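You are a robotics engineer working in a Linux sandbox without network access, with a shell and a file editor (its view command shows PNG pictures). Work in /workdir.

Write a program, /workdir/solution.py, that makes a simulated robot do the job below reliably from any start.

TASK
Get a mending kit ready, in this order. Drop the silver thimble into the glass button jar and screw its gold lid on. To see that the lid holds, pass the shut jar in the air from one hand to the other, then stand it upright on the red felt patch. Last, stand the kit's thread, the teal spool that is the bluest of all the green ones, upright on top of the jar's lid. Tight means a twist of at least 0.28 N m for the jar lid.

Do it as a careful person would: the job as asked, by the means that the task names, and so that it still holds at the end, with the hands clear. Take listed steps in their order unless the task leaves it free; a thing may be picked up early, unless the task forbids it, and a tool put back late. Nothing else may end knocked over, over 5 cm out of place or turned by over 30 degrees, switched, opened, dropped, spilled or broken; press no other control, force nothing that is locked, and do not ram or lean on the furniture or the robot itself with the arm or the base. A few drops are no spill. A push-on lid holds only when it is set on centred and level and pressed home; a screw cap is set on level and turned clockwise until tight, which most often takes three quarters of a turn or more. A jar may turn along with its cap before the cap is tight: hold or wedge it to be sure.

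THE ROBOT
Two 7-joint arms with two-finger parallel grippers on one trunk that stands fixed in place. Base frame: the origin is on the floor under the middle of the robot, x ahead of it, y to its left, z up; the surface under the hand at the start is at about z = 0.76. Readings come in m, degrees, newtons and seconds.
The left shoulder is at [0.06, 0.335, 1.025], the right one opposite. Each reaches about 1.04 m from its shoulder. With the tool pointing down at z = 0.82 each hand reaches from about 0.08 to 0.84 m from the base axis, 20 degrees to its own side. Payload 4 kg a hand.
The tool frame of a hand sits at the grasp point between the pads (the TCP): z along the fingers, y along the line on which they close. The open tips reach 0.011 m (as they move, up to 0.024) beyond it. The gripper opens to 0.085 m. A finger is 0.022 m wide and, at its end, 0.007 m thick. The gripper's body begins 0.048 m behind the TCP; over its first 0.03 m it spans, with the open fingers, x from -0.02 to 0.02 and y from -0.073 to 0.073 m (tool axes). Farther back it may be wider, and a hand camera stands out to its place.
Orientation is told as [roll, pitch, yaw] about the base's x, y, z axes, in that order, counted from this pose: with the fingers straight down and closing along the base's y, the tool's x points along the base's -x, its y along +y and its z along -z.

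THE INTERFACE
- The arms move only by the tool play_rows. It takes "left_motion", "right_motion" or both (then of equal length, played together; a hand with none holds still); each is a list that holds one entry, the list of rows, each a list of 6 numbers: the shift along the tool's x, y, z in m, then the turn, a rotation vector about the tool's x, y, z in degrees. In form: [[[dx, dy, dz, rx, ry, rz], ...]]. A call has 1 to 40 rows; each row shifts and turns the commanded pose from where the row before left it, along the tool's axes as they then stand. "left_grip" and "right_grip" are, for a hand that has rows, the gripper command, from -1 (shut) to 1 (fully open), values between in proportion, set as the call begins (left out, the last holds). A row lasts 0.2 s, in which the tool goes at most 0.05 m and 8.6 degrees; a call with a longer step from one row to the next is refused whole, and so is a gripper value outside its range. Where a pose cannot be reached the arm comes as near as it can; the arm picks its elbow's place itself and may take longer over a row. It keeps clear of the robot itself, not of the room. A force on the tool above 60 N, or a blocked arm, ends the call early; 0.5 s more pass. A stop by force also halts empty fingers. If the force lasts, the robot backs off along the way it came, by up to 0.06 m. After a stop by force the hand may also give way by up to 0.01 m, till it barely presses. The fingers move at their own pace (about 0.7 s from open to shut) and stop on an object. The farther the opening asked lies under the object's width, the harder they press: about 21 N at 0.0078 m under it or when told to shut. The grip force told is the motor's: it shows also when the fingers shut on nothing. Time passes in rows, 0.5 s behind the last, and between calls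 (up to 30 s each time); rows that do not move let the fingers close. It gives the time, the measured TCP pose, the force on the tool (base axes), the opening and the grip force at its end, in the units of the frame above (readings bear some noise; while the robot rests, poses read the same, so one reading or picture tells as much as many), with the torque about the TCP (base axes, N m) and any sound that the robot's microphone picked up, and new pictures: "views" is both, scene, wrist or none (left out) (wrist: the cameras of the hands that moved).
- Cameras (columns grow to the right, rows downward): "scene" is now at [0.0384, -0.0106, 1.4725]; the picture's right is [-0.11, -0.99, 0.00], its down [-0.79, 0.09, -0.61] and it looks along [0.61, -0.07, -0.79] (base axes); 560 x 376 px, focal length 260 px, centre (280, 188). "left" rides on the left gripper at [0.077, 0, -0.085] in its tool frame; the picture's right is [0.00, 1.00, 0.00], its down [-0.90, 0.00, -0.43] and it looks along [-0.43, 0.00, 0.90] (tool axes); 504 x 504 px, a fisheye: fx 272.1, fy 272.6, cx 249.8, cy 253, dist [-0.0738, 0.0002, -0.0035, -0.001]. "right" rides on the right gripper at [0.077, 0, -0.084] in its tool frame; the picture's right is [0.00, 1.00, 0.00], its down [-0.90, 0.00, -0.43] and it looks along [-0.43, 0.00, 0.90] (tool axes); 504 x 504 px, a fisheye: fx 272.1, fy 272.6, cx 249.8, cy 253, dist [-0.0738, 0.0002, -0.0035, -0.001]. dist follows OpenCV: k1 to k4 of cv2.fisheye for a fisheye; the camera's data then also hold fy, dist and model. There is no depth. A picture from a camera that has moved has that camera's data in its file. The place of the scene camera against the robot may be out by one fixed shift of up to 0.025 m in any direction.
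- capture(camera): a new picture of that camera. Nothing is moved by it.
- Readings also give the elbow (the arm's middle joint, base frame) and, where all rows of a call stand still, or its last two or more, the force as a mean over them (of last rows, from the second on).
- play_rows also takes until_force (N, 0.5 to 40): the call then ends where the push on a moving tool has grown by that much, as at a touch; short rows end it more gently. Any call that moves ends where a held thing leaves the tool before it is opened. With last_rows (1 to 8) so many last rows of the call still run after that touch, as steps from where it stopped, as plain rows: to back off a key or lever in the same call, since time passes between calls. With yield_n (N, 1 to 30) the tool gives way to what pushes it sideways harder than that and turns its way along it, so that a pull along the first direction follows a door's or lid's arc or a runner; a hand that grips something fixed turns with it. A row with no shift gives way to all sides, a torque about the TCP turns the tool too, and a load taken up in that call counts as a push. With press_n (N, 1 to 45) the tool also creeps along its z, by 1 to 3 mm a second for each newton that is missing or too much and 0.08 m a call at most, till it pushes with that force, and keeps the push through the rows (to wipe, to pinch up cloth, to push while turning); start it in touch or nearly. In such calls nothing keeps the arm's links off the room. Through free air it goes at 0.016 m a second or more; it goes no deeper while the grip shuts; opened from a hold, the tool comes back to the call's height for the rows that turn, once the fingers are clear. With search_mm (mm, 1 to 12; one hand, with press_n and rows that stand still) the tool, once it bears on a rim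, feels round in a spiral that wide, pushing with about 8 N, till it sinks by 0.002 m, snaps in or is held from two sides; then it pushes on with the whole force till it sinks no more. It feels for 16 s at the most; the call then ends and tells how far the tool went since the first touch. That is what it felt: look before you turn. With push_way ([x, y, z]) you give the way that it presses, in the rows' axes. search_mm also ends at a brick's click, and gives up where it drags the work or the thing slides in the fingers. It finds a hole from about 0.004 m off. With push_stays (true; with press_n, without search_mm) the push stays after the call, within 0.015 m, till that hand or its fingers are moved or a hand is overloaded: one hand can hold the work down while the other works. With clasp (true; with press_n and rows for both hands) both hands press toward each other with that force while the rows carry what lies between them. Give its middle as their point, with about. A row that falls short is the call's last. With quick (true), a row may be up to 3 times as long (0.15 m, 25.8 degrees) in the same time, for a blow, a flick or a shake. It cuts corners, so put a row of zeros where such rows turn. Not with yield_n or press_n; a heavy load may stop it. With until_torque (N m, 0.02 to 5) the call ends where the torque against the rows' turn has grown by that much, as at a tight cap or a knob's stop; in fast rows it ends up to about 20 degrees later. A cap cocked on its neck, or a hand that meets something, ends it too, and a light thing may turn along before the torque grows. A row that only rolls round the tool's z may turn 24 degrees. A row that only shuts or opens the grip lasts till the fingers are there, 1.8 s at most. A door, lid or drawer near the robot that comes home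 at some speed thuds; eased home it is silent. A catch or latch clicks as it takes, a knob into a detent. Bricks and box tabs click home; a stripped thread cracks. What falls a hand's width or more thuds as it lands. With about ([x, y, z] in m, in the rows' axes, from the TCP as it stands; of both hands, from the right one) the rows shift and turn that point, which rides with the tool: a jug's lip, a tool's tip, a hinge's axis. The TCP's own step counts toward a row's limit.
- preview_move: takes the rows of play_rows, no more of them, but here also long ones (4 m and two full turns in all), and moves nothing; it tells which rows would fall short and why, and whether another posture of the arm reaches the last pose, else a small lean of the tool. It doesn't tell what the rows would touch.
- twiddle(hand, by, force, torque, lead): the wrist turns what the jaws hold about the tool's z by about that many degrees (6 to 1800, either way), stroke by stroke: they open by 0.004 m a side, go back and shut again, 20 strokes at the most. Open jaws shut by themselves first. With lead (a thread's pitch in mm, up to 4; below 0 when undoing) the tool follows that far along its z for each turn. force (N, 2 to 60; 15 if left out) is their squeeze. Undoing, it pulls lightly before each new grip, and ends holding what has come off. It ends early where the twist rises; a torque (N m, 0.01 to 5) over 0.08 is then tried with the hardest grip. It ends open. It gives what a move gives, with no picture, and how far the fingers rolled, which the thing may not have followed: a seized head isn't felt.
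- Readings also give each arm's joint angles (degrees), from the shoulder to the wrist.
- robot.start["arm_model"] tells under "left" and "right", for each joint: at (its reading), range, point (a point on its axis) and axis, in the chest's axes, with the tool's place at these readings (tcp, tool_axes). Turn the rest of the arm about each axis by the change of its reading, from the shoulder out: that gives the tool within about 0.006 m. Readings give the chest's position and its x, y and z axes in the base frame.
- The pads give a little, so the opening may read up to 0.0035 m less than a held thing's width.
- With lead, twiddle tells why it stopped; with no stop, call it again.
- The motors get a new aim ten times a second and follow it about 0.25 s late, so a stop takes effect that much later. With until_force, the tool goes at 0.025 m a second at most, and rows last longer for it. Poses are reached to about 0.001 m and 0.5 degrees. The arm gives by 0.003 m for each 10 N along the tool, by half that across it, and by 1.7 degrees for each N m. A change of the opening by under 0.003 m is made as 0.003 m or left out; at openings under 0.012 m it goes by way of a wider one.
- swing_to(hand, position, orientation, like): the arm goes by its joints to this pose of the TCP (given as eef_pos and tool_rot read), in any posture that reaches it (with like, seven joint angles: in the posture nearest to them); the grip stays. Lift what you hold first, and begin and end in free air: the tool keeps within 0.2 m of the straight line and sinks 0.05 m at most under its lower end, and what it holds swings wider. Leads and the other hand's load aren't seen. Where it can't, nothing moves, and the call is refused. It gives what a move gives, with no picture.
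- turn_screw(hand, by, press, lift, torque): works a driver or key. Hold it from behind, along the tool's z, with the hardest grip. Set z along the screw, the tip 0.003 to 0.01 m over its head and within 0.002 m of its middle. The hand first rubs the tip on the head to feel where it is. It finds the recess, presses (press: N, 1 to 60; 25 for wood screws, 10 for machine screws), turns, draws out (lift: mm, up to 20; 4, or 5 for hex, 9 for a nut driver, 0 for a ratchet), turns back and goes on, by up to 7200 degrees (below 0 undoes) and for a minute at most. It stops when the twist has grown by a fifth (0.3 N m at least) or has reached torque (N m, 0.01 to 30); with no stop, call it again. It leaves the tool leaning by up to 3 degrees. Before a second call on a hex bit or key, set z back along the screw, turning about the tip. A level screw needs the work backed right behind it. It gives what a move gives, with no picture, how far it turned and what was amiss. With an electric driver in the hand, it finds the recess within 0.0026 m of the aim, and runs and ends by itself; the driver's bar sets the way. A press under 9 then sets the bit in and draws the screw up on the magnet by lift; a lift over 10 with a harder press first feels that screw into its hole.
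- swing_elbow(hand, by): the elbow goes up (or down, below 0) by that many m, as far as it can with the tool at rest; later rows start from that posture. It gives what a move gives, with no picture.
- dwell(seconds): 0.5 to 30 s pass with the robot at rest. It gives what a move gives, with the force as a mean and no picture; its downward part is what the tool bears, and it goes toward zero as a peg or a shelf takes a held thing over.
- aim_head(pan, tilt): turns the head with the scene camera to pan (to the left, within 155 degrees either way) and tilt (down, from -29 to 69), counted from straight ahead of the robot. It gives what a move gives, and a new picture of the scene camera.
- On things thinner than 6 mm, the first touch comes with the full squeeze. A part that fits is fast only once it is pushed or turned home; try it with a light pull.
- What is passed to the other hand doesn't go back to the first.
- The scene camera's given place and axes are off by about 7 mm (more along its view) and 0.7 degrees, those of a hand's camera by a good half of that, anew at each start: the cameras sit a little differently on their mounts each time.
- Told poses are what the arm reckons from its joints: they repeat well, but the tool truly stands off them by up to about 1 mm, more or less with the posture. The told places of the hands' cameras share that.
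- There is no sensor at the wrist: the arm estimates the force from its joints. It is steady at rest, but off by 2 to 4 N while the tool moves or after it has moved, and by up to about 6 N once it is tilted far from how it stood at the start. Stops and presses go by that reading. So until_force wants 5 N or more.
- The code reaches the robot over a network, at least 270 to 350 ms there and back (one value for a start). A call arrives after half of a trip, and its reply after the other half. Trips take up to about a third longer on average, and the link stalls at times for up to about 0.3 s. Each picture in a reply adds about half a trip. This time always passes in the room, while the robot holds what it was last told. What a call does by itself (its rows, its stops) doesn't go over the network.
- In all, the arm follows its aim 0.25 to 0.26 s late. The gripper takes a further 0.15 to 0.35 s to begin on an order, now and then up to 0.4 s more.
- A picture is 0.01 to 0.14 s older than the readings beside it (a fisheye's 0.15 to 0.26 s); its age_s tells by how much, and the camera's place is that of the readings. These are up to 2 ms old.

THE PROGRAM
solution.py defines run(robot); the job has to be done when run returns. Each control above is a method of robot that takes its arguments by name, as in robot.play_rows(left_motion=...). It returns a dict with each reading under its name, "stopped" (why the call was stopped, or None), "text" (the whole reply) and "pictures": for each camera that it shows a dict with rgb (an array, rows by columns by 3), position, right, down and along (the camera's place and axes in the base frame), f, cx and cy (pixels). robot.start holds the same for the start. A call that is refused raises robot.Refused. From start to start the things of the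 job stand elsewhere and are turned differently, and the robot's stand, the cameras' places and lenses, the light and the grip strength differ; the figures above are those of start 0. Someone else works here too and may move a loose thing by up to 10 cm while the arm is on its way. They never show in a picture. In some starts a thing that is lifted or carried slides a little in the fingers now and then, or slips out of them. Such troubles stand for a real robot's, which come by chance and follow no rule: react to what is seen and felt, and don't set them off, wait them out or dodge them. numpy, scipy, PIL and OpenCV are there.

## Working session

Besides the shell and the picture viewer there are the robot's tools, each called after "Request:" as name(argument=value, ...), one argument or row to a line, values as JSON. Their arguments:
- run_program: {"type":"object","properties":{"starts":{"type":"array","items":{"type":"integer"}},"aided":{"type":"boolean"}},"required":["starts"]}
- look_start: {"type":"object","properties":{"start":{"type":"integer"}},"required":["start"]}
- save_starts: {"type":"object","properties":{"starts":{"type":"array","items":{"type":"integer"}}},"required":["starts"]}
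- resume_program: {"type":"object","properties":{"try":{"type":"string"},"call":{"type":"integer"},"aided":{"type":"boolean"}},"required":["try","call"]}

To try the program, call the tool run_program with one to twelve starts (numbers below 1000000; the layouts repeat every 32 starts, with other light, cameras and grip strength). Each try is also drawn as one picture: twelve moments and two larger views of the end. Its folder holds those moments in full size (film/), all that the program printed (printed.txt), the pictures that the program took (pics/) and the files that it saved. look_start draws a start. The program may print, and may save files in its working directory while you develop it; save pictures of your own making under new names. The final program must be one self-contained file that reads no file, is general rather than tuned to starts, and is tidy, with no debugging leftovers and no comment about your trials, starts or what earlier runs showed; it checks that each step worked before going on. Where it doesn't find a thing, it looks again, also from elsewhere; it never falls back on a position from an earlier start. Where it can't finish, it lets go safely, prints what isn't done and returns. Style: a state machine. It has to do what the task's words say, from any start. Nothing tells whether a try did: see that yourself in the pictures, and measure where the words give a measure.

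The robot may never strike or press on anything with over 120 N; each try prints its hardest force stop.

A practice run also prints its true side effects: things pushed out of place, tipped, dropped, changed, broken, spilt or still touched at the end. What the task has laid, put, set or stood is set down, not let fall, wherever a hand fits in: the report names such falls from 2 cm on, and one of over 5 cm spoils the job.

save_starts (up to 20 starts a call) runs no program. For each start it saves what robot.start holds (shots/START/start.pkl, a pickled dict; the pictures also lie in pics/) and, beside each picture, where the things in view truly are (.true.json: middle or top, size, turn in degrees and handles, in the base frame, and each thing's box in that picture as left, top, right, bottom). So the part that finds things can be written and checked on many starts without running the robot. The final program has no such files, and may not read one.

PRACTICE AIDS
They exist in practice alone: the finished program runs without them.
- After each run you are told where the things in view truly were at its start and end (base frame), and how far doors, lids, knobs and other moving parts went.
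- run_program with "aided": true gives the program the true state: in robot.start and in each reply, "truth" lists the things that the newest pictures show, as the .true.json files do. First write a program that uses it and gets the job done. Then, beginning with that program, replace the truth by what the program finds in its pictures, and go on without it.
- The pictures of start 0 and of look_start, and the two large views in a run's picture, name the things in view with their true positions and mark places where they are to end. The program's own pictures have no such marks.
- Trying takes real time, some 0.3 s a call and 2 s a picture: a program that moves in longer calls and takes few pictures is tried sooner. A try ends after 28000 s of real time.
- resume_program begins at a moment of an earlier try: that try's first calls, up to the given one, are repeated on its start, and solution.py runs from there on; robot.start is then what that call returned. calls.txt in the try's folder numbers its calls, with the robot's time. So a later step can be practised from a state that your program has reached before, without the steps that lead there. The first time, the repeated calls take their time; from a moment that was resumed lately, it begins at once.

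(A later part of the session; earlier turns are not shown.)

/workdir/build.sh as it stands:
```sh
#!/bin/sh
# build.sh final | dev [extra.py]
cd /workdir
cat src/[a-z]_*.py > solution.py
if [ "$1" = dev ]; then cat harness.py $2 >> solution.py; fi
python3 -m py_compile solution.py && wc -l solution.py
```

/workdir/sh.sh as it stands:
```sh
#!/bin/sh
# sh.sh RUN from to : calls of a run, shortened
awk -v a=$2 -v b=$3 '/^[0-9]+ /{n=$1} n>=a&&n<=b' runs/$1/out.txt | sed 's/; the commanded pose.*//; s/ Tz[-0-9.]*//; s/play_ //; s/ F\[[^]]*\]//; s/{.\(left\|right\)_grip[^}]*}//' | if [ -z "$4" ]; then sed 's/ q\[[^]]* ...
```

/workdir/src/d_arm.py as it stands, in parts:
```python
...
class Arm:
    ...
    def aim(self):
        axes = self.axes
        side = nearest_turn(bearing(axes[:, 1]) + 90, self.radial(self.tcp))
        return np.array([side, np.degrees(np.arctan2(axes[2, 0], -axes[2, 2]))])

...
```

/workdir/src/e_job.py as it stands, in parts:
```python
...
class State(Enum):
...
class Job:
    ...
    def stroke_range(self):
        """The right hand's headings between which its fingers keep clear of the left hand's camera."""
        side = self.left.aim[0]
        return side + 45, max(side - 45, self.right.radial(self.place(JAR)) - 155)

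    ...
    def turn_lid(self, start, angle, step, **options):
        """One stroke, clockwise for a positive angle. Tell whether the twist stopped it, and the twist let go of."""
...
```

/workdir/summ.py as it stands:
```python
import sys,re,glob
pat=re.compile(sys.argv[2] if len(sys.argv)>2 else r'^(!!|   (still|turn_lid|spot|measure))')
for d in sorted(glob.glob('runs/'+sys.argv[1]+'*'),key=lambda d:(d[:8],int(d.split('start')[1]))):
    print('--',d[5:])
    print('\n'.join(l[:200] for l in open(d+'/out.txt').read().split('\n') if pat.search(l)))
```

Request:
run_program(
  starts=[45,46,47,48,49,50,51,52,53,54,55,56],
  aided=true,
)

```text
start 45: the program ran to its end; ended at 378 s after 166 calls; force stops 0; side effects: none; picture: runs/016_start45/film.png
truly, at the start (base frame, m): thimble middle [0.657, 0.224, 0.771], turned -63.0 degrees; button jar middle [0.536, -0.081, 0.809], turned -88.0 degrees; felt patch middle [0.553, 0.046, 0.761], turned 54.0 degrees; thread spool middle [0.908, 0.039, 0.778], turned 31.0 degrees; jar lid middle [0.52, -0.2, 0.767], turned -90.0 degrees; moss green thread spool middle [0.718, 0.178, 0.775], turned 34.0 degrees; button middle [0.548, -0.088, 0.769], turned 32.0 degrees
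truly, at the end (base frame, m): thimble middle [0.549, 0.041, 0.785], turned -119.0 degrees; button jar middle [0.554, 0.046, 0.812], turned -90.0 degrees; felt patch middle [0.553, 0.046, 0.761], turned 54.0 degrees; thread spool middle [0.554, 0.045, 0.892], turned -28.0 degrees; jar lid middle [0.554, 0.046, 0.857], turned 56.0 degrees; stitch length dial middle [0.794, 0.551, 0.978], turned to -20.0 degrees (shut -60.0, open 60.0); tailors chalk middle [0.702, -0.37, 0.763], turned -70.0 degrees; felt patch middle [0.721, 0.385, 0.761], turned -85.0 degrees; stitch pattern dial middle [0.794, 0.551, 0.895], turned to -60.0 degrees (shut -60.0, open 60.0); button middle [0.699, -0.287, 0.766], turned 10.0 degrees; lint roller middle [0.769, 0.296, 0.785], turned 1.0 degrees; handwheel middle [0.855, 0.481, 0.975], turned to -0.0 degrees (shut 0.0, open 360.0); button middle [0.724, -0.262, 0.766], turned 110.0 degrees; button middle [0.708, -0.239, 0.766], turned -40.0 degrees; button middle [0.742, -0.288, 0.766], turned 160.0 degrees; button tray middle [0.72, -0.25, 0.769], turned -87.0 degrees
truly, parts that move: stitch length dial turns from -60 (shut) to 60 (open) degrees: -20 at the start, -20 to -20 on the way, -20 at the end; stitch pattern dial turns from -60 (shut) to 60 (open) degrees: -60 at the start, -60 to -60 on the way, -60 at the end; handwheel turns from 0 (shut) to 360 (open) degrees: -0 at the start, -0 to -0 on the way, -0 at the end; bobbin winder shaft turns from 0 (shut) to 360 (open) degrees: 0 at the start, 0 to 0 on the way, 0 at the end; power switch slides from 0 (shut) to 22 (open) mm: 0 at the start, 0 to 0 on the way, 0 at the end; bobbin winder lever slides from 0 (shut) to 20 (open) mm: 0 at the start, 0 to 0 on the way, 0 at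 the end; speed slider slides from 0 (shut) to 40 (open) mm: 0 at the start, 0 to 0 on the way, 0 at the end; lint roller drum turns from 0 (shut) to 360 (open) degrees: 0 at the start, 0 to 0 on the way, 0 at the end
# 0 SCENARIO ('noseat',) /workdir/runs/016_start45
# 43 seat_lid: test
# 46 seat_lid: test
# 108 The lid is tight at 0.44 N m.
# 166 The mending kit is ready.

start 46: the program ran to its end; ended at 351 s after 156 calls; force stops 0; side effects: none; picture: runs/016_start46/film.png
truly, at the start (base frame, m): thimble middle [0.542, 0.003, 0.771], turned 161.0 degrees; button jar middle [0.41, -0.056, 0.809], turned -12.0 degrees; felt patch middle [0.448, 0.323, 0.761], turned 73.0 degrees; thread spool middle [0.858, 0.039, 0.778], turned 31.0 degrees; jar lid middle [0.47, -0.2, 0.767], turned -90.0 degrees; button middle [0.414, -0.069, 0.769], turned -172.0 degrees; button middle [0.397, -0.053, 0.769], turned 148.0 degrees; button middle [0.419, -0.046, 0.769], turned 108.0 degrees; button middle [0.406, -0.043, 0.766], turned 28.0 degrees; button middle [0.647, -0.212, 0.766], turned -90.0 degrees
truly, at the end (base frame, m): thimble middle [0.445, 0.305, 0.785], turned -79.0 degrees; button jar middle [0.449, 0.324, 0.812], turned 10.0 degrees; felt patch middle [0.448, 0.323, 0.761], turned 73.0 degrees; thread spool middle [0.45, 0.323, 0.892], turned -12.0 degrees; jar lid middle [0.449, 0.324, 0.857], turned 6.0 degrees; button middle [0.455, 0.338, 0.772], turned 130.0 degrees; button middle [0.463, 0.327, 0.769], turned 11.0 degrees; button middle [0.44, 0.334, 0.769], turned 51.0 degrees; button middle [0.459, 0.313, 0.772], turned -149.0 degrees; button middle [0.436, 0.322, 0.772], turned 171.0 degrees; stitch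 length dial middle [0.744, 0.551, 0.978], turned to -20.0 degrees (shut -60.0, open 60.0); tailors chalk middle [0.652, -0.37, 0.763], turned -70.0 degrees; felt patch middle [0.671, 0.385, 0.761], turned -85.0 degrees; handwheel middle [0.805, 0.481, 0.975], turned to -0.0 degrees (shut 0.0, open 360.0); button middle [0.649, -0.287, 0.766], turned 10.0 degrees; lint roller middle [0.719, 0.296, 0.785], turned 1.0 degrees
truly, parts that move: stitch length dial turns from -60 (shut) to 60 (open) degrees: -20 at the start, -20 to -20 on the way, -20 at the end; stitch pattern dial turns from -60 (shut) to 60 (open) degrees: -60 at the start, -60 to -60 on the way, -60 at the end; handwheel turns from 0 (shut) to 360 (open) degrees: -0 at the start, -0 to -0 on the way, -0 at the end; bobbin winder shaft turns from 0 (shut) to 360 (open) degrees: 0 at the start, 0 to 0 on the way, 0 at the end; bobbin winder lever slides from 0 (shut) to 20 (open) mm: 0 at the start, 0 to 0 on the way, 0 at the end; power switch slides from 0 (shut) to 22 (open) mm: 0 at the start, 0 to 0 on the way, 0 at the end; speed slider slides from 0 (shut) to 40 (open) mm: 0 at the start, 0 to 0 on the way, 0 at the end; lint roller drum turns from 0 (shut) to 360 (open) degrees: 0 at the start, 0 to 0 on the way, 0 at the end
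# 0 SCENARIO ('drop_thimble', 1, 0.7) /workdir/runs/016_start46
# 22 drop_thimble: the thimble slipped out of the fingers
# 100 The lid is tight at 0.66 N m.
# 156 The mending kit is ready.

start 47: the program ran to its end; ended at 338 s after 148 calls; force stops 0; side effects: none; picture: runs/016_start47/film.png
truly, at the start (base frame, m): thimble middle [0.363, -0.082, 0.771], turned 143.0 degrees; button jar middle [0.477, -0.095, 0.809], turned 120.0 degrees; felt patch middle [0.567, 0.309, 0.761], turned -4.0 degrees; thread spool middle [0.858, -0.011, 0.778], turned 31.0 degrees; jar lid middle [0.47, -0.25, 0.767], turned -90.0 degrees; button middle [0.463, -0.095, 0.769], turned -120.0 degrees; button middle [0.484, -0.107, 0.769], turned -80.0 degrees; button middle [0.47, -0.107, 0.766], turned 160.0 degrees; button middle [0.484, -0.083, 0.769], turned -40.0 degrees; button middle [0.47, -0.083, 0.766], turned 120.0 degrees; button middle [0.647, -0.262, 0.766], turned -90.0 degrees; button middle [0.658, -0.289, 0.766], turned -40.0 degrees; button middle [0.649, -0.337, 0.766], turned 10.0 degrees; moss green thread spool middle [0.668, 0.128, 0.775], turned 34.0 degrees; button tray middle [0.67, -0.3, 0.769], turned -87.0 degrees; button middle [0.689, -0.266, 0.766], turned 60.0 degrees
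truly, at the end (base frame, m): thimble middle [0.568, 0.309, 0.782], turned -149.0 degrees; button jar middle [0.568, 0.308, 0.812], turned 145.0 degrees; felt patch middle [0.567, 0.309, 0.761], turned -4.0 degrees; thread spool middle [0.568, 0.308, 0.892], turned 4.0 degrees; jar lid middle [0.568, 0.308, 0.857], turned 37.0 degrees; stitch length dial middle [0.744, 0.501, 0.978], turned to -20.0 degrees (shut -60.0, open 60.0); button middle [0.569, 0.321, 0.772], turned -15.0 degrees; button middle [0.557, 0.316, 0.769], turned 145.0 degrees; button middle [0.556, 0.302, 0.772], turned -95.0 degrees; button middle [0.581, 0.313, 0.769], turned -135.0 degrees; button middle [0.579, 0.3, 0.772], turned -55.0 degrees; stitch pattern dial middle [0.744, 0.501, 0.895], turned to -60.0 degrees (shut -60.0, open 60.0); button middle [0.567, 0.294, 0.769], turned -175.0 degrees; tailors chalk middle [0.652, -0.42, 0.763], turned -70.0 degrees; button middle [0.649, -0.337, 0.766], turned 10.0 degrees; handwheel middle [0.805, 0.431, 0.975], turned to -0.0 degrees (shut 0.0, open 360.0)
truly, parts that move: stitch length dial turns from -60 (shut) to 60 (open) degrees: -20 at the start, -20 to -20 on the way, -20 at the end; stitch pattern dial turns from -60 (shut) to 60 (open) degrees: -60 at the start, -60 to -60 on the way, -60 at the end; bobbin winder shaft turns from 0 (shut) to 360 (open) degrees: 0 at the start, 0 to 0 on the way, 0 at the end; handwheel turns from 0 (shut) to 360 (open) degrees: -0 at the start, -0 to -0 on the way, -0 at the end; bobbin winder lever slides from 0 (shut) to 20 (open) mm: 0 at the start, 0 to 0 on the way, 0 at the end; power switch slides from 0 (shut) to 22 (open) mm: 0 at the start, 0 to 0 on the way, 0 at the end; speed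 slider slides from 0 (shut) to 40 (open) mm: 0 at the start, 0 to 0 on the way, 0 at the end; lint roller drum turns from 0 (shut) to 360 (open) degrees: 0 at the start, 0 to 0 on the way, 0 at the end
# 0 SCENARIO ('tumble',) /workdir/runs/016_start47
# 21 drop_thimble: the thimble slipped out of the fingers
# 90 The lid is tight at 0.50 N m.
# 148 The mending kit is ready.

start 48: the program ran to its end; ended at 348 s after 154 calls; force stops 0; side effects: none; picture: runs/016_start48/film.png
truly, at the start (base frame, m): thimble middle [0.46, 0.011, 0.771], turned 160.0 degrees; button jar middle [0.594, -0.079, 0.809], turned -139.0 degrees; felt patch middle [0.521, 0.463, 0.761], turned -74.0 degrees; thread spool middle [0.908, 0.039, 0.778], turned 31.0 degrees; jar lid middle [0.52, -0.2, 0.767], turned -90.0 degrees; button middle [0.604, -0.07, 0.769], turned 21.0 degrees
truly, at the end (base frame, m): thimble middle [0.53, 0.474, 0.782], turned -45.0 degrees; button jar middle [0.523, 0.463, 0.812], turned -139.0 degrees; felt patch middle [0.522, 0.463, 0.761], turned -74.0 degrees; thread spool middle [0.524, 0.462, 0.892], turned 2.0 degrees; jar lid middle [0.523, 0.463, 0.857], turned 43.0 degrees; button middle [0.525, 0.449, 0.772], turned -20.0 degrees; button middle [0.51, 0.467, 0.772], turned 61.0 degrees; button middle [0.513, 0.453, 0.769], turned -139.0 degrees; button middle [0.534, 0.472, 0.772], turned 21.0 degrees; button middle [0.536, 0.458, 0.769], turned -99.0 degrees; button middle [0.52, 0.476, 0.769], turned -59.0 degrees; stitch length dial middle [0.794, 0.551, 0.978], turned to -20.0 degrees (shut -60.0, open 60.0); tailors chalk middle [0.702, -0.37, 0.763], turned -70.0 degrees; felt patch middle [0.721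, 0.385, 0.761], turned -85.0 degrees; stitch pattern dial middle [0.794, 0.551, 0.895], turned to -60.0 degrees (shut -60.0, open 60.0); button middle [0.699, -0.287, 0.766], turned 10.0 degrees
truly, parts that move: stitch length dial turns from -60 (shut) to 60 (open) degrees: -20 at the start, -20 to -20 on the way, -20 at the end; stitch pattern dial turns from -60 (shut) to 60 (open) degrees: -60 at the start, -60 to -60 on the way, -60 at the end; handwheel turns from 0 (shut) to 360 (open) degrees: -0 at the start, -0 to -0 on the way, -0 at the end; bobbin winder shaft turns from 0 (shut) to 360 (open) degrees: 0 at the start, 0 to 0 on the way, 0 at the end; power switch slides from 0 (shut) to 22 (open) mm: 0 at the start, 0 to 0 on the way, 0 at the end; bobbin winder lever slides from 0 (shut) to 20 (open) mm: 0 at the start, 0 to 0 on the way, 0 at the end; speed slider slides from 0 (shut) to 40 (open) mm: 0 at the start, 0 to 0 on the way, 0 at the end; lint roller drum turns from 0 (shut) to 360 (open) degrees: 0 at the start, 0 to 0 on the way, 0 at the end
# 0 SCENARIO ('drop_thimble', 1, -1) /workdir/runs/016_start48
# 21 drop_thimble: the thimble slipped out of the fingers
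# 97 The lid is tight at 0.41 N m.
# 154 The mending kit is ready.

start 49: the program ran to its end; ended at 384 s after 174 calls; force stops 0; side effects: none; picture: runs/016_start49/film.png
truly, at the start (base frame, m): thimble middle [0.563, -0.185, 0.771], turned -147.0 degrees; button jar middle [0.584, 0.102, 0.809], turned 87.0 degrees; felt patch middle [0.416, 0.166, 0.761], turned 108.0 degrees; thread spool middle [0.858, -0.011, 0.778], turned 31.0 degrees; jar lid middle [0.47, -0.25, 0.767], turned -90.0 degrees; button middle [0.572, 0.109, 0.769], turned -153.0 degrees; button middle [0.583, 0.088, 0.769], turned -113.0 degrees; button middle [0.596, 0.108, 0.769], turned -73.0 degrees; moss green thread spool middle [0.668, 0.128, 0.775], turned 34.0 degrees; lint roller middle [0.719, 0.246, 0.785], turned 1.0 degrees; forest green thread spool middle [0.696, 0.145, 0.775], turned 33.0 degrees
truly, at the end (base frame, m): thimble middle [0.418, 0.167, 0.785], turned -158.0 degrees; button jar middle [0.418, 0.167, 0.812], turned 47.0 degrees; felt patch middle [0.416, 0.166, 0.761], turned 108.0 degrees; thread spool middle [0.418, 0.167, 0.892], turned -4.0 degrees; jar lid middle [0.418, 0.167, 0.857], turned 0.0 degrees; stitch length dial middle [0.744, 0.501, 0.978], turned to -20.0 degrees (shut -60.0, open 60.0); stitch pattern dial middle [0.744, 0.501, 0.895], turned to -60.0 degrees (shut -60.0, open 60.0); tailors chalk middle [0.652, -0.42, 0.763], turned -70.0 degrees; button middle [0.649, -0.337, 0.766], turned 10.0 degrees; handwheel middle [0.805, 0.431, 0.975], turned to -0.0 degrees (shut 0.0, open 360.0); bobbin winder lever middle [0.787, 0.542, 1.043], slid to 0.0 (shut 0.0, open 0.02); felt patch middle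 [0.671, 0.335, 0.761], turned -85.0 degrees; button middle [0.658, -0.289, 0.766], turned -40.0 degrees; button middle [0.674, -0.312, 0.766], turned 110.0 degrees; button tray middle [0.67, -0.3, 0.769], turned -87.0 degrees; button middle [0.692, -0.338, 0.766], turned 160.0 degrees
truly, parts that move: stitch length dial turns from -60 (shut) to 60 (open) degrees: -20 at the start, -20 to -20 on the way, -20 at the end; stitch pattern dial turns from -60 (shut) to 60 (open) degrees: -60 at the start, -60 to -60 on the way, -60 at the end; bobbin winder shaft turns from 0 (shut) to 360 (open) degrees: 0 at the start, 0 to 0 on the way, 0 at the end; handwheel turns from 0 (shut) to 360 (open) degrees: -0 at the start, -0 to -0 on the way, -0 at the end; bobbin winder lever slides from 0 (shut) to 20 (open) mm: 0 at the start, 0 to 0 on the way, 0 at the end; power switch slides from 0 (shut) to 22 (open) mm: 0 at the start, 0 to 0 on the way, 0 at the end; speed slider slides from 0 (shut) to 40 (open) mm: 0 at the start, 0 to 0 on the way, 0 at the end; snap press lever turns from 0 (shut) to 32 (open) degrees: -0 at the start, -0 to -0 on the way, -0 at the end
# 0 SCENARIO ('fetch_spool', 1, 0.4) /workdir/runs/016_start49
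# 80 The lid is tight at 0.29 N m.
# 114 fetch_spool: the spool slipped out of the fingers
# 146 take_spool: the spool slipped out of the fingers
# 174 The mending kit is ready.

start 50: the program ran to its end; ended at 164 s after 74 calls; force stops 0; side effects: button jar/cap on the floor; picture: runs/016_start50/film.png
truly, at the start (base frame, m): thimble middle [0.606, -0.122, 0.771], turned 14.0 degrees; button jar middle [0.422, 0.116, 0.809], turned -141.0 degrees; felt patch middle [0.396, 0.319, 0.761], turned 83.0 degrees; thread spool middle [0.858, -0.011, 0.778], turned 31.0 degrees; jar lid middle [0.47, -0.25, 0.767], turned -90.0 degrees; button middle [0.409, 0.121, 0.769], turned 59.0 degrees; button middle [0.433, 0.125, 0.769], turned 19.0 degrees; button middle [0.42, 0.13, 0.766], turned -61.0 degrees; button middle [0.424, 0.102, 0.769], turned -21.0 degrees; button middle [0.411, 0.107, 0.766], turned -141.0 degrees; button middle [0.435, 0.111, 0.766], turned -101.0 degrees; button middle [0.647, -0.262, 0.766], turned -90.0 degrees; button middle [0.658, -0.289, 0.766], turned -40.0 degrees; lint roller middle [0.719, 0.246, 0.785], turned 1.0 degrees; moss green thread spool middle [0.668, 0.128, 0.775], turned 34.0 degrees; button middle [0.649, -0.337, 0.766], turned 10.0 degrees
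truly, at the end (base frame, m): thimble middle [0.421, 0.115, 0.782], turned 25.0 degrees; button jar middle [0.421, 0.116, 0.809], turned -141.0 degrees; felt patch middle [0.396, 0.319, 0.761], turned 83.0 degrees; thread spool middle [0.858, -0.011, 0.778], turned 31.0 degrees; jar lid middle [0.531, 0.936, 0.007], turned -81.0 degrees; stitch length dial middle [0.744, 0.501, 0.978], turned to -20.0 degrees (shut -60.0, open 60.0); stitch pattern dial middle [0.744, 0.501, 0.895], turned to -60.0 degrees (shut -60.0, open 60.0); tailors chalk middle [0.652, -0.42, 0.763], turned -70.0 degrees; button middle [0.649, -0.337, 0.766], turned 10.0 degrees; handwheel middle [0.805, 0.431, 0.975], turned to -0.0 degrees (shut 0.0, open 360.0); power switch middle [0.706, 0.511, 0.796], slid to 0.0 (shut 0.0, open 0.022); felt patch middle [0.671, 0.335, 0.761], turned -85.0 degrees; button middle [0.658, -0.289, 0.766], turned -40.0 degrees; button middle [0.674, -0.312, 0.766], turned 110.0 degrees; button middle [0.692, -0.338, 0.766], turned 160.0 degrees; button tray middle [0.67, -0.3, 0.769], turned -87.0 degrees
truly, parts that move: stitch length dial turns from -60 (shut) to 60 (open) degrees: -20 at the start, -20 to -20 on the way, -20 at the end; stitch pattern dial turns from -60 (shut) to 60 (open) degrees: -60 at the start, -60 to -60 on the way, -60 at the end; bobbin winder shaft turns from 0 (shut) to 360 (open) degrees: 0 at the start, 0 to 0 on the way, 0 at the end; handwheel turns from 0 (shut) to 360 (open) degrees: -0 at the start, -0 to -0 on the way, -0 at the end; power switch slides from 0 (shut) to 22 (open) mm: 0 at the start, 0 to 0 on the way, 0 at the end; snap press lever turns from 0 (shut) to 32 (open) degrees: -0 at the start, -0 to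 -0 on the way, -0 at the end
# 0 SCENARIO ('seat_lid', 1, -2) /workdir/runs/016_start50
# 45 seat_lid: the lid slipped out of the fingers
# 74 Stopped: the lid is nowhere to be seen. Not done: lid on the jar, lid tight, jar passed from hand to hand, jar on the patch, spool on the lid

start 51: the program ran to its end; ended at 441 s after 191 calls; force stops 0; side effects: none; picture: runs/016_start51/film.png
truly, at the start (base frame, m): thimble middle [0.385, -0.147, 0.771], turned 163.0 degrees; button jar middle [0.452, -0.05, 0.809], turned 29.0 degrees; felt patch middle [0.409, 0.223, 0.761], turned 14.0 degrees; thread spool middle [0.858, -0.011, 0.778], turned 31.0 degrees; jar lid middle [0.47, -0.25, 0.767], turned -90.0 degrees; button middle [0.44, -0.057, 0.769], turned -171.0 degrees; button middle [0.464, -0.057, 0.769], turned -131.0 degrees; button middle [0.44, -0.043, 0.766], turned 69.0 degrees; button middle [0.452, -0.036, 0.769], turned 149.0 degrees; button middle [0.647, -0.262, 0.766], turned -90.0 degrees; button middle [0.658, -0.289, 0.766], turned -40.0 degrees; button middle [0.649, -0.337, 0.766], turned 10.0 degrees; button tray middle [0.67, -0.3, 0.769], turned -87.0 degrees; button middle [0.689, -0.266, 0.766], turned 60.0 degrees; button middle [0.674, -0.312, 0.766], turned 110.0 degrees; moss green thread spool middle [0.668, 0.128, 0.775], turned 34.0 degrees
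truly, at the end (base frame, m): thimble middle [0.41, 0.224, 0.785], turned 178.0 degrees; button jar middle [0.41, 0.224, 0.812], turned 28.0 degrees; felt patch middle [0.409, 0.223, 0.761], turned 14.0 degrees; thread spool middle [0.41, 0.222, 0.892], turned -33.0 degrees; jar lid middle [0.41, 0.224, 0.857], turned 4.0 degrees; stitch length dial middle [0.744, 0.501, 0.978], turned to -20.0 degrees (shut -60.0, open 60.0); stitch pattern dial middle [0.744, 0.501, 0.895], turned to -60.0 degrees (shut -60.0, open 60.0); tailors chalk middle [0.652, -0.42, 0.763], turned -70.0 degrees; button middle [0.649, -0.337, 0.766], turned 10.0 degrees; handwheel middle [0.805, 0.431, 0.975], turned to -0.0 degrees (shut 0.0, open 360.0); bobbin winder lever middle [0.787, 0.542, 1.043], slid to 0.0 (shut 0.0, open 0.02); button middle [0.411, 0.237, 0.772], turned 148.0 degrees; button middle [0.422, 0.23, 0.769], turned 28.0 degrees; felt patch middle [0.671, 0.335, 0.761], turned -85.0 degrees; button middle [0.399, 0.231, 0.769], turned 68.0 degrees; button middle [0.422, 0.216, 0.772], turned -132.0 degrees
truly, parts that move: stitch length dial turns from -60 (shut) to 60 (open) degrees: -20 at the start, -20 to -20 on the way, -20 at the end; stitch pattern dial turns from -60 (shut) to 60 (open) degrees: -60 at the start, -60 to -60 on the way, -60 at the end; handwheel turns from 0 (shut) to 360 (open) degrees: -0 at the start, -0 to -0 on the way, -0 at the end; power switch slides from 0 (shut) to 22 (open) mm: 0 at the start, 0 to 0 on the way, 0 at the end; speed slider slides from 0 (shut) to 40 (open) mm: 0 at the start, 0 to 0 on the way, 0 at the end; bobbin winder lever slides from 0 (shut) to 20 (open) mm: 0 at the start, 0 to 0 on the way, 0 at the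 end; snap press lever turns from 0 (shut) to 32 (open) degrees: -0 at the start, -0 to -0 on the way, -0 at the end
# 0 SCENARIO ('lidflip',) /workdir/runs/016_start51
# 49 pick_lid: the right arm fell 0.036 m short
# 78 pick_lid: the right arm fell 0.036 m short
# 126 The lid is tight at 0.46 N m.
# 162 fetch_spool: the spool slipped out of the fingers
# 191 The mending kit is ready.

start 52: the program ran to its end; ended at 341 s after 161 calls; force stops 0; side effects: none; picture: runs/016_start52/film.png
truly, at the start (base frame, m): thimble middle [0.647, 0.078, 0.771], turned -136.0 degrees; button jar middle [0.631, -0.05, 0.809], turned -151.0 degrees; felt patch middle [0.428, 0.04, 0.761], turned -21.0 degrees; thread spool middle [0.908, -0.011, 0.778], turned 31.0 degrees; jar lid middle [0.52, -0.25, 0.767], turned -90.0 degrees; button middle [0.643, -0.043, 0.769], turned 9.0 degrees; moss green thread spool middle [0.718, 0.128, 0.775], turned 34.0 degrees; button middle [0.697, -0.262, 0.766], turned -90.0 degrees; button middle [0.708, -0.289, 0.766], turned -40.0 degrees; forest green thread spool middle [0.746, 0.145, 0.775], turned 33.0 degrees; lint roller middle [0.769, 0.246, 0.785], turned 1.0 degrees; button middle [0.699, -0.337, 0.766], turned 10.0 degrees
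truly, at the end (base frame, m): thimble middle [0.421, 0.046, 0.785], turned 120.0 degrees; button jar middle [0.429, 0.041, 0.812], turned 153.0 degrees; felt patch middle [0.428, 0.04, 0.761], turned -21.0 degrees; thread spool middle [0.429, 0.041, 0.892], turned -49.0 degrees; jar lid middle [0.429, 0.041, 0.857], turned -3.0 degrees; stitch length dial middle [0.794, 0.501, 0.978], turned to -20.0 degrees (shut -60.0, open 60.0); tailors chalk middle [0.702, -0.42, 0.763], turned -70.0 degrees; stitch pattern dial middle [0.794, 0.501, 0.895], turned to -60.0 degrees (shut -60.0, open 60.0); button middle [0.699, -0.337, 0.766], turned 10.0 degrees; felt patch middle [0.721, 0.335, 0.761], turned -85.0 degrees; button middle [0.708, -0.289, 0.766], turned -40.0 degrees; handwheel middle [0.855, 0.431, 0.975], turned to -0.0 degrees (shut 0.0, open 360.0); button middle [0.724, -0.312, 0.766], turned 110.0 degrees; button middle [0.697, -0.262, 0.766], turned -90.0 degrees; button tray middle [0.72, -0.3, 0.769], turned -87.0 degrees; button middle [0.742, -0.338, 0.766], turned 160.0 degrees
truly, parts that move: stitch length dial turns from -60 (shut) to 60 (open) degrees: -20 at the start, -20 to -20 on the way, -20 at the end; stitch pattern dial turns from -60 (shut) to 60 (open) degrees: -60 at the start, -60 to -60 on the way, -60 at the end; bobbin winder shaft turns from 0 (shut) to 360 (open) degrees: 0 at the start, 0 to 0 on the way, 0 at the end; power switch slides from 0 (shut) to 22 (open) mm: 0 at the start, 0 to 0 on the way, 0 at the end; handwheel turns from 0 (shut) to 360 (open) degrees: -0 at the start, -0 to -0 on the way, -0 at the end; snap press lever turns from 0 (shut) to 32 (open) degrees: -0 at the start, -0 to -0 on the way, -0 at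 the end
# 0 SCENARIO ('miss',) /workdir/runs/016_start52
# 28 check_thimble: the thimble is not in the jar
# 104 The lid is tight at 0.50 N m.
# 161 The mending kit is ready.

start 53: the program ran to its end; ended at 369 s after 169 calls; force stops 0; side effects: none; picture: runs/016_start53/film.png
truly, at the start (base frame, m): thimble middle [0.59, 0.283, 0.771], turned -28.0 degrees; button jar middle [0.501, -0.033, 0.809], turned 39.0 degrees; felt patch middle [0.439, 0.486, 0.761], turned -119.0 degrees; thread spool middle [0.858, 0.089, 0.778], turned 31.0 degrees; jar lid middle [0.47, -0.15, 0.767], turned -90.0 degrees; button middle [0.49, -0.042, 0.769], turned -161.0 degrees; button middle [0.503, -0.047, 0.766], turned 119.0 degrees; button middle [0.514, -0.038, 0.769], turned -121.0 degrees; button middle [0.488, -0.028, 0.766], turned 79.0 degrees; button middle [0.499, -0.019, 0.769], turned 159.0 degrees; button middle [0.512, -0.024, 0.766], turned 39.0 degrees; moss green thread spool middle [0.668, 0.228, 0.775], turned 34.0 degrees; lint roller middle [0.719, 0.346, 0.785], turned 1.0 degrees; button middle [0.647, -0.162, 0.766], turned -90.0 degrees; forest green thread spool middle [0.696, 0.245, 0.775], turned 33.0 degrees; button middle [0.658, -0.189, 0.766], turned -40.0 degrees
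truly, at the end (base frame, m): thimble middle [0.45, 0.482, 0.785], turned -162.0 degrees; button jar middle [0.441, 0.486, 0.812], turned 73.0 degrees; felt patch middle [0.439, 0.486, 0.761], turned -119.0 degrees; thread spool middle [0.443, 0.484, 0.892], turned 11.0 degrees; jar lid middle [0.441, 0.486, 0.857], turned 49.0 degrees; button middle [0.438, 0.472, 0.772], turned -126.0 degrees; button middle [0.455, 0.489, 0.772], turned -86.0 degrees; button middle [0.451, 0.476, 0.769], turned 154.0 degrees; button middle [0.432, 0.496, 0.772], turned -167.0 degrees; button middle [0.428, 0.482, 0.769], turned 113.0 degrees; button middle [0.445, 0.499, 0.769], turned 73.0 degrees; stitch length dial middle [0.744, 0.601, 0.978], turned to -20.0 degrees (shut -60.0, open 60.0); felt patch middle [0.671, 0.435, 0.761], turned -85.0 degrees; tailors chalk middle [0.652, -0.32, 0.763], turned -70.0 degrees; lint roller middle [0.719, 0.346, 0.785], turned 1.0 degrees; handwheel middle [0.805, 0.531, 0.975], turned to -0.0 degrees (shut 0.0, open 360.0)
truly, parts that move: stitch length dial turns from -60 (shut) to 60 (open) degrees: -20 at the start, -20 to -20 on the way, -20 at the end; handwheel turns from 0 (shut) to 360 (open) degrees: -0 at the start, -0 to -0 on the way, -0 at the end; stitch pattern dial turns from -60 (shut) to 60 (open) degrees: -60 at the start, -60 to -60 on the way, -60 at the end; power switch slides from 0 (shut) to 22 (open) mm: 0 at the start, 0 to 0 on the way, 0 at the end; lint roller drum turns from 0 (shut) to 360 (open) degrees: 0 at the start, 0 to 0 on the way, 0 at the end
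# 0 SCENARIO ('tumble',) /workdir/runs/016_start53
# 29 drop_thimble: the thimble slipped out of the fingers
# 112 The lid is tight at 0.46 N m.
# 169 The mending kit is ready.

start 54: the program ran to its end; ended at 428 s after 192 calls; force stops 0; side effects: none; picture: runs/016_start54/film.png
truly, at the start (base frame, m): thimble middle [0.458, 0.096, 0.771], turned -178.0 degrees; button jar middle [0.427, 0.028, 0.809], turned -143.0 degrees; felt patch middle [0.434, 0.34, 0.761], turned 170.0 degrees; thread spool middle [0.858, 0.039, 0.778], turned 31.0 degrees; jar lid middle [0.47, -0.2, 0.767], turned -90.0 degrees; button middle [0.429, 0.014, 0.769], turned -23.0 degrees; button middle [0.44, 0.022, 0.766], turned -103.0 degrees; button middle [0.414, 0.033, 0.769], turned 57.0 degrees; button middle [0.438, 0.036, 0.769], turned 17.0 degrees; button middle [0.425, 0.042, 0.766], turned -63.0 degrees; button middle [0.647, -0.212, 0.766], turned -90.0 degrees; button middle [0.658, -0.239, 0.766], turned -40.0 degrees; button middle [0.649, -0.287, 0.766], turned 10.0 degrees; button tray middle [0.67, -0.25, 0.769], turned -87.0 degrees; button middle [0.689, -0.216, 0.766], turned 60.0 degrees; button middle [0.674, -0.262, 0.766], turned 110.0 degrees
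truly, at the end (base frame, m): thimble middle [0.42, 0.356, 0.785], turned -152.0 degrees; button jar middle [0.432, 0.339, 0.812], turned -118.0 degrees; felt patch middle [0.434, 0.34, 0.761], turned 170.0 degrees; thread spool middle [0.431, 0.339, 0.892], turned -13.0 degrees; jar lid middle [0.432, 0.339, 0.857], turned 29.0 degrees; button middle [0.438, 0.352, 0.772], turned 41.0 degrees; button middle [0.445, 0.341, 0.769], turned -78.0 degrees; button middle [0.424, 0.352, 0.769], turned -38.0 degrees; button middle [0.439, 0.328, 0.772], turned 2.0 degrees; button middle [0.417, 0.34, 0.772], turned 83.0 degrees; button middle [0.425, 0.328, 0.769], turned -118.0 degrees; stitch length dial middle [0.744, 0.551, 0.978], turned to -20.0 degrees (shut -60.0, open 60.0); tailors chalk middle [0.652, -0.37, 0.763], turned -70.0 degrees; felt patch middle [0.671, 0.385, 0.761], turned -85.0 degrees; handwheel middle [0.805, 0.481, 0.975], turned to -0.0 degrees (shut 0.0, open 360.0); button middle [0.649, -0.287, 0.766], turned 10.0 degrees
truly, parts that move: stitch length dial turns from -60 (shut) to 60 (open) degrees: -20 at the start, -20 to -20 on the way, -20 at the end; stitch pattern dial turns from -60 (shut) to 60 (open) degrees: -60 at the start, -60 to -60 on the way, -60 at the end; handwheel turns from 0 (shut) to 360 (open) degrees: -0 at the start, -0 to -0 on the way, -0 at the end; bobbin winder shaft turns from 0 (shut) to 360 (open) degrees: 0 at the start, 0 to 0 on the way, 0 at the end; power switch slides from 0 (shut) to 22 (open) mm: 0 at the start, 0 to 0 on the way, 0 at the end; lint roller drum turns from 0 (shut) to 360 (open) degrees: 0 at the start, 0 to 0 on the way, 0 at the end; snap press lever turns from 0 (shut) to 32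 (open) degrees: -0 at the start, -0 to -0 on the way, -0 at the end
# 0 SCENARIO ('lidflip',) /workdir/runs/016_start54
# 134 The lid is tight at 0.44 N m.
# 192 The mending kit is ready.

start 55: the program ran to its end; ended at 434 s after 193 calls; force stops 0; side effects: none; picture: runs/016_start55/film.png
truly, at the start (base frame, m): thimble middle [0.503, 0.056, 0.771], turned 148.0 degrees; button jar middle [0.383, -0.114, 0.809], turned 138.0 degrees; felt patch middle [0.384, 0.079, 0.761], turned 149.0 degrees; thread spool middle [0.858, 0.039, 0.778], turned 31.0 degrees; jar lid middle [0.47, -0.2, 0.767], turned -90.0 degrees; button middle [0.393, -0.123, 0.769], turned -62.0 degrees; button middle [0.37, -0.118, 0.769], turned -102.0 degrees; button middle [0.38, -0.128, 0.766], turned 178.0 degrees; button middle [0.386, -0.101, 0.769], turned -22.0 degrees; button middle [0.396, -0.11, 0.766], turned -142.0 degrees; moss green thread spool middle [0.668, 0.178, 0.775], turned 34.0 degrees; forest green thread spool middle [0.701, 0.094, 0.775], turned 33.0 degrees; button middle [0.647, -0.212, 0.766], turned -90.0 degrees; forest green thread spool middle [0.696, 0.195, 0.775], turned 33.0 degrees; taped bottle green thread spool middle [0.709, 0.016, 0.777], turned 34.0 degrees; button middle [0.658, -0.239, 0.766], turned -40.0 degrees
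truly, at the end (base frame, m): thimble middle [0.382, 0.08, 0.785], turned 130.0 degrees; button jar middle [0.382, 0.079, 0.812], turned 131.0 degrees; felt patch middle [0.384, 0.079, 0.761], turned 149.0 degrees; thread spool middle [0.382, 0.079, 0.892], turned -46.0 degrees; jar lid middle [0.382, 0.079, 0.857], turned 28.0 degrees; stitch length dial middle [0.744, 0.551, 0.978], turned to -20.0 degrees (shut -60.0, open 60.0); tailors chalk middle [0.652, -0.37, 0.763], turned -70.0 degrees; handwheel middle [0.805, 0.481, 0.975], turned to -0.0 degrees (shut 0.0, open 360.0); felt patch middle [0.671, 0.385, 0.761], turned -85.0 degrees; button middle [0.649, -0.287, 0.766], turned 10.0 degrees; lint roller middle [0.719, 0.296, 0.785], turned 1.0 degrees; button middle [0.692, -0.288, 0.766], turned 160.0 degrees; button middle [0.674, -0.262, 0.766], turned 110.0 degrees; button middle [0.658, -0.239, 0.766], turned -40.0 degrees; button tray middle [0.67, -0.25, 0.769], turned -87.0 degrees; button middle [0.647, -0.212, 0.766], turned -90.0 degrees
truly, parts that move: stitch length dial turns from -60 (shut) to 60 (open) degrees: -20 at the start, -20 to -20 on the way, -20 at the end; stitch pattern dial turns from -60 (shut) to 60 (open) degrees: -60 at the start, -60 to -60 on the way, -60 at the end; handwheel turns from 0 (shut) to 360 (open) degrees: -0 at the start, -0 to -0 on the way, -0 at the end; bobbin winder shaft turns from 0 (shut) to 360 (open) degrees: 0 at the start, 0 to 0 on the way, 0 at the end; bobbin winder lever slides from 0 (shut) to 20 (open) mm: 0 at the start, 0 to 0 on the way, 0 at the end; power switch slides from 0 (shut) to 22 (open) mm: 0 at the start, 0 to 0 on the way, 0 at the end; snap press lever turns from 0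 (shut) to 32 (open) degrees: -0 at the start, -0 to -0 on the way, -0 at the end
# 0 SCENARIO ('lidflip',) /workdir/runs/016_start55
# 135 The lid is tight at 0.54 N m.
# 193 The mending kit is ready.

start 56: the program ran to its end; ended at 485 s after 211 calls; force stops 0; side effects: none; picture: runs/016_start56/film.png
truly, at the start (base frame, m): thimble middle [0.345, 0.027, 0.771], turned -118.0 degrees; button jar middle [0.541, -0.016, 0.809], turned 12.0 degrees; felt patch middle [0.499, 0.444, 0.761], turned 109.0 degrees; thread spool middle [0.808, 0.089, 0.778], turned 31.0 degrees; jar lid middle [0.42, -0.15, 0.767], turned -90.0 degrees; button middle [0.597, -0.162, 0.766], turned -90.0 degrees; button middle [0.599, -0.237, 0.766], turned 10.0 degrees; button middle [0.608, -0.189, 0.766], turned -40.0 degrees; button middle [0.527, -0.019, 0.769], turned 172.0 degrees; button middle [0.55, -0.026, 0.769], turned -148.0 degrees; button tray middle [0.62, -0.2, 0.769], turned -87.0 degrees; button middle [0.624, -0.212, 0.766], turned 110.0 degrees; button middle [0.532, -0.006, 0.766], turned 52.0 degrees; button middle [0.545, -0.003, 0.769], turned 132.0 degrees; button middle [0.639, -0.166, 0.766], turned 60.0 degrees; tailors chalk middle [0.602, -0.319, 0.763], turned -70.0 degrees
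truly, at the end (base frame, m): thimble middle [0.489, 0.448, 0.785], turned -83.0 degrees; button jar middle [0.498, 0.445, 0.812], turned 37.0 degrees; felt patch middle [0.499, 0.444, 0.761], turned 109.0 degrees; thread spool middle [0.499, 0.442, 0.892], turned 10.0 degrees; jar lid middle [0.498, 0.445, 0.857], turned -127.0 degrees; button middle [0.486, 0.436, 0.772], turned -163.0 degrees; button middle [0.51, 0.439, 0.772], turned -123.0 degrees; button middle [0.495, 0.459, 0.772], turned 157.0 degrees; button middle [0.499, 0.431, 0.769], turned 118.0 degrees; button middle [0.485, 0.45, 0.769], turned 77.0 degrees; button middle [0.509, 0.453, 0.769], turned 37.0 degrees; stitch length dial middle [0.694, 0.601, 0.978], turned to -20.0 degrees (shut -60.0, open 60.0); handwheel middle [0.755, 0.531, 0.975], turned to -0.0 degrees (shut 0.0, open 360.0); felt patch middle [0.62, 0.435, 0.761], turned -85.0 degrees; lint roller middle [0.669, 0.346, 0.785], turned 1.0 degrees; tailors chalk middle [0.602, -0.319, 0.763], turned -70.0 degrees
truly, parts that move: stitch length dial turns from -60 (shut) to 60 (open) degrees: -20 at the start, -20 to -20 on the way, -20 at the end; handwheel turns from 0 (shut) to 360 (open) degrees: -0 at the start, -0 to -0 on the way, -0 at the end; stitch pattern dial turns from -60 (shut) to 60 (open) degrees: -60 at the start, -60 to -60 on the way, -60 at the end; bobbin winder lever slides from 0 (shut) to 20 (open) mm: 0 at the start, 0 to 0 on the way, 0 at the end; power switch slides from 0 (shut) to 22 (open) mm: 0 at the start, 0 to 0 on the way, 0 at the end; lint roller drum turns from 0 (shut) to 360 (open) degrees: 0 at the start, 0 to 0 on the way, 0 at the end
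# 0 SCENARIO ('seat_lid', 2, 0.3) /workdir/runs/016_start56
# 47 seat_lid: the lid slipped out of the fingers
# 138 The lid is tight at 0.66 N m.
# 184 stand_spool: the spool slipped out of the fingers
# 211 The mending kit is ready.
```

```bash
cd /workdir && python3 summ.py 016 'turn_lid' | awk '/^--/{printf "\n%s ",$2;next}{gsub(/np.float64|turn_lid|turned/,"");printf "%s;",$0}' | sed 's/  */ /g; s/\([0-9]\.[0-9][0-9]\)[0-9]*/\1/g; s/False/F/g; s/True/T/g' | cut -c1-260; echo; awk '/== screw_lid/,/== pass_jar/' runs/016_start49/out.txt | sed 's/ q\[[^]]*\]//; s/; the commanded.*//' | tail -32 | cut -c1-200; ./sh.sh 016_start51 45 50 q 260
```

```text
016_start45 (F, 0.05) 90; (T, -0.05) 169; (F, 0.03) 177; (T, -0.1) 257; (F, 0.41) 264; (F, 0.44) 271;
016_start46 (F, 0.16) 65; (F, 0.04) 72; (F, 0.03) 137; (F, -0.01) 202; (T, -0.04) 259; (F, 0.38) 266; (F, 0.66) 272;
016_start47 (F, 0.0) 90; (F, 0.04) 180; (T, -0.26) 256; (F, 0.5) 263;
016_start48 (F, 0.12) 90; (F, 0.12) 180; (T, -0.25) 254; (F, 0.34) 261; (F, 0.41) 268;
016_start49 (F, -0.03) 80; (F, -0.02) 160; (F, 0.17) 240; (F, 0.16) 247; (F, 0.22) 254; (F, 0.42) 261; (F, 0.29) 267;
016_start50 ;
016_start51 (F, 0.04) 80; (F, -0.01) 160; (F, 0.08) 240; (T, -0.3) 256; (F, 0.46) 263;
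016_start52 (F, 0.04) 90; (F, 0.05) 180; (T, 0.0) 199; (F, 0.04) 206; (T, -0.11) 258; (F, 0.5) 264;
016_start53 (T, -0.06) 30; (F, -0.01) 37; (F, 0.02) 127; (F, -0.02) 216; (T, -0.08) 244; (F, 0.14) 251; (T, -0.27) 257; (F, 0.46) 263;
016_start54 (T, -0.04) 25; (F, 0.15) 33; (F, 0.01) 40; (F, 0.02) 100; (F, 0.03) 160; (F, -0.03) 220; (T, -0.06) 253; (F, 0.42) 260; (F, 0.44) 267;
016_start55 (F, 0.04) 70; (T, -0.03) 88; (F, 0.06) 95; (T, -0.03) 113; (F, 0.03) 121; (T, -0.01) 176; (F, 0.05) 183; (T, -0.16) 252; (F, 0.36) 259; (F, 0.54) 266;
016_start56 (F, -0.03) 90; (F, -0.00) 180; (T, -0.03) 185; (F, 0.05) 193; (T, -0.21) 250; (F, 0.43) 257; (F, 0.65) 264;

62 r play_ t150.0 [0.471, -0.0055, 0.8686] F[1.4, 1.2, 0.6] Tz0.04 w0.054 29.1 {'right_grip': -1.0} 
63 r play_ t154.0 [0.4714, -0.0052, 0.8676] F[2.2, -0.6, 3.9] Tz-0.02 w0.054 29.2 {'press_n': 4, 'until_torque': 0.28} 
      ~jar lid [0.471, -0.005, 0.854] y31.0 t0
64 r play_ t155.4 [0.4703, -0.0051, 0.8655] F[0.4, -0.6, 0.9] Tz-0.19 w0.0681 0.0 {'right_grip': 0.6000000000000001} 
   turn_lid (False, 0.17) turned 240
65 r play_ t156.6 [0.4707, -0.0055, 0.8697] F[1.2, -0.3, -0.2] Tz-0.25 w0.0681 0.0  
66 r play_ t158.7 [0.471, -0.0058, 0.8702] F[3.3, 0.5, 2.0] Tz-0.14 w0.054 29.5 {'right_grip': -1.0} 
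67 r play_ t160.6 [0.471, -0.0057, 0.8701] F[3.3, -0.1, 4.1] Tz0.21 w0.054 29.5  
      ~jar lid [0.471, -0.005, 0.854] y24.0 t0
68 r play_ t162.0 [0.4707, -0.0056, 0.8696] F[1.6, 1.6, 1.2] Tz0.04 w0.0681 0.1 {'right_grip': 0.6000000000000001} 
   turn_lid (False, 0.16999999999999998) turned 247
69 r play_ t163.2 [0.4699, -0.005, 0.8686] F[0.3, -0.2, 0.8] Tz-0.07 w0.0681 0.1  
70 r play_ t165.1 [0.471, -0.0055, 0.8693] F[3.3, 0.5, 0.7] Tz-0.12 w0.0537 29.0 {'right_grip': -1.0} 
71 r play_ t166.8 [0.4707, -0.0054, 0.8693] F[3.0, -0.7, -0.2] Tz0.12 w0.0537 29.6  
      ~jar lid [0.47, -0.005, 0.854] y17.0 t0
72 r play_ t168.3 [0.4699, -0.0048, 0.869] F[1.5, -0.7, 0.2] Tz-0.1 w0.0684 0.0 {'right_grip': 0.6000000000000001} 
   turn_lid (False, 0.22) turned 254
73 r play_ t169.5 [0.4707, -0.0051, 0.8691] F[-0.1, 0.4, 0.2] Tz-0.03 w0.0684 0.0  
74 r play_ t171.4 [0.4715, -0.0054, 0.869] F[1.4, 0.5, 0.5] Tz0.09 w0.054 29.5 {'right_grip': -1.0} 
75 r play_ t173.2 [0.4711, -0.0053, 0.869] F[2.7, -1.4, 1.3] Tz0.33 w0.054 28.9  
      ~jar lid [0.471, -0.005, 0.854] y11.0 t0
76 r play_ t174.6 [0.4705, -0.0051, 0.8689] F[0.0, -0.4, -0.1] Tz-0.09 w0.0681 0.1 {'right_grip': 0.6000000000000001} 
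   turn_lid (False, 0.42000000000000004) turned 261
77 r play_ t175.8 [0.4706, -0.0052, 0.8697] F[0.5, -0.3, 0.4] Tz-0.1 w0.0681 0.0  
78 r play_ t177.9 [0.4709, -0.0055, 0.8697] F[3.1, -0.7, 3.1] Tz0.03 w0.0543 29.4 {'right_grip': -1.0} 
79 r play_ t179.7 [0.4706, -0.0055, 0.8696] F[3.6, -2.0, 2.8] Tz0.34 w0.0543 29.9  
      ~jar lid [0.47, -0.005, 0.854] y6.0 t0
80 r play_ t181.1 [0.47, -0.0055, 0.8691] F[0.9, -0.3, 0.2] Tz0.05 w0.0684 0.1 {'right_grip': 0.6000000000000001} 
      ~thimble [0.472, -0.005, 0.782] y-152.0 t0
   turn_lid (False, 0.29000000000000004) turned 267
!! The lid is tight at 0.29 N m.
== pass_jar
45 r t104.7 [0.5552, 0.0733, 0.7963] q[48, 65, -13, 53, 42, 77, 60] w0.0536 27.2  
      ~jar lid [0.556, 0.073, 0.777] y7.0 t179
46 r t106.6 [0.5556, 0.0732, 0.7869] q[48, 66, -13, 53, 42, 76, 59] w0.0536 27.6 {'until_force': 6} ["stopped in row 5 (right hand): the force on the tool changed by as much as was asked
      ~jar lid [0.556, 0.073, 0.768] y7.0 t180
47 r t108.2 [0.5556, 0.0732, 0.7869] q[48, 66, -13, 53, 42, 76, 59] w0.0851 0.0  
48 r t110.1 [0.5285, 0.1054, 0.8608] q[52, 62, -14, 47, 41, 85, 61] w0.0851 0.1  
== pick_lid
49 r t113.3 [0.5327, 0.0988, 0.9194] q[51, 75, -1, 2, 22, 117, 57] w0.0851 0.1  ['right hand out of reach, approached as far as the arm can: row 7 (row 7: joint 4, 6 at its end (1 is at the shoulder); short by 0.002 m and 6.0 degree']
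!! pick_lid: the right arm fell 0.036 m short
== recover
50 r dwell t116.2 [0.5327, 0.0988, 0.9194] q[51, 75, -1, 2, 22, 117, 57] w0.0851 0.1 {'seconds': 2} 
```

```bash
cd /workdir && cat > ex6.py <<'E'
def _SETUP(job,spy):
    f=job.screw_lid
    def screw():
        f();high,low=job.stroke_range()
        for i in range(9):
            s,t=job.turn_lid(min(high,max(job.right.aim[0],low+12)),7.5,1.5)
            spy.out.append(f"XX {job.turned:.0f} {t:.2f} lid {spy.T['jar lid']['yaw']} jar {spy.T['button jar']['yaw']}")
        return State.DONE
    job.screw_lid=screw
E
./build.sh dev ex6.py
```

```text
1467 solution.py
```

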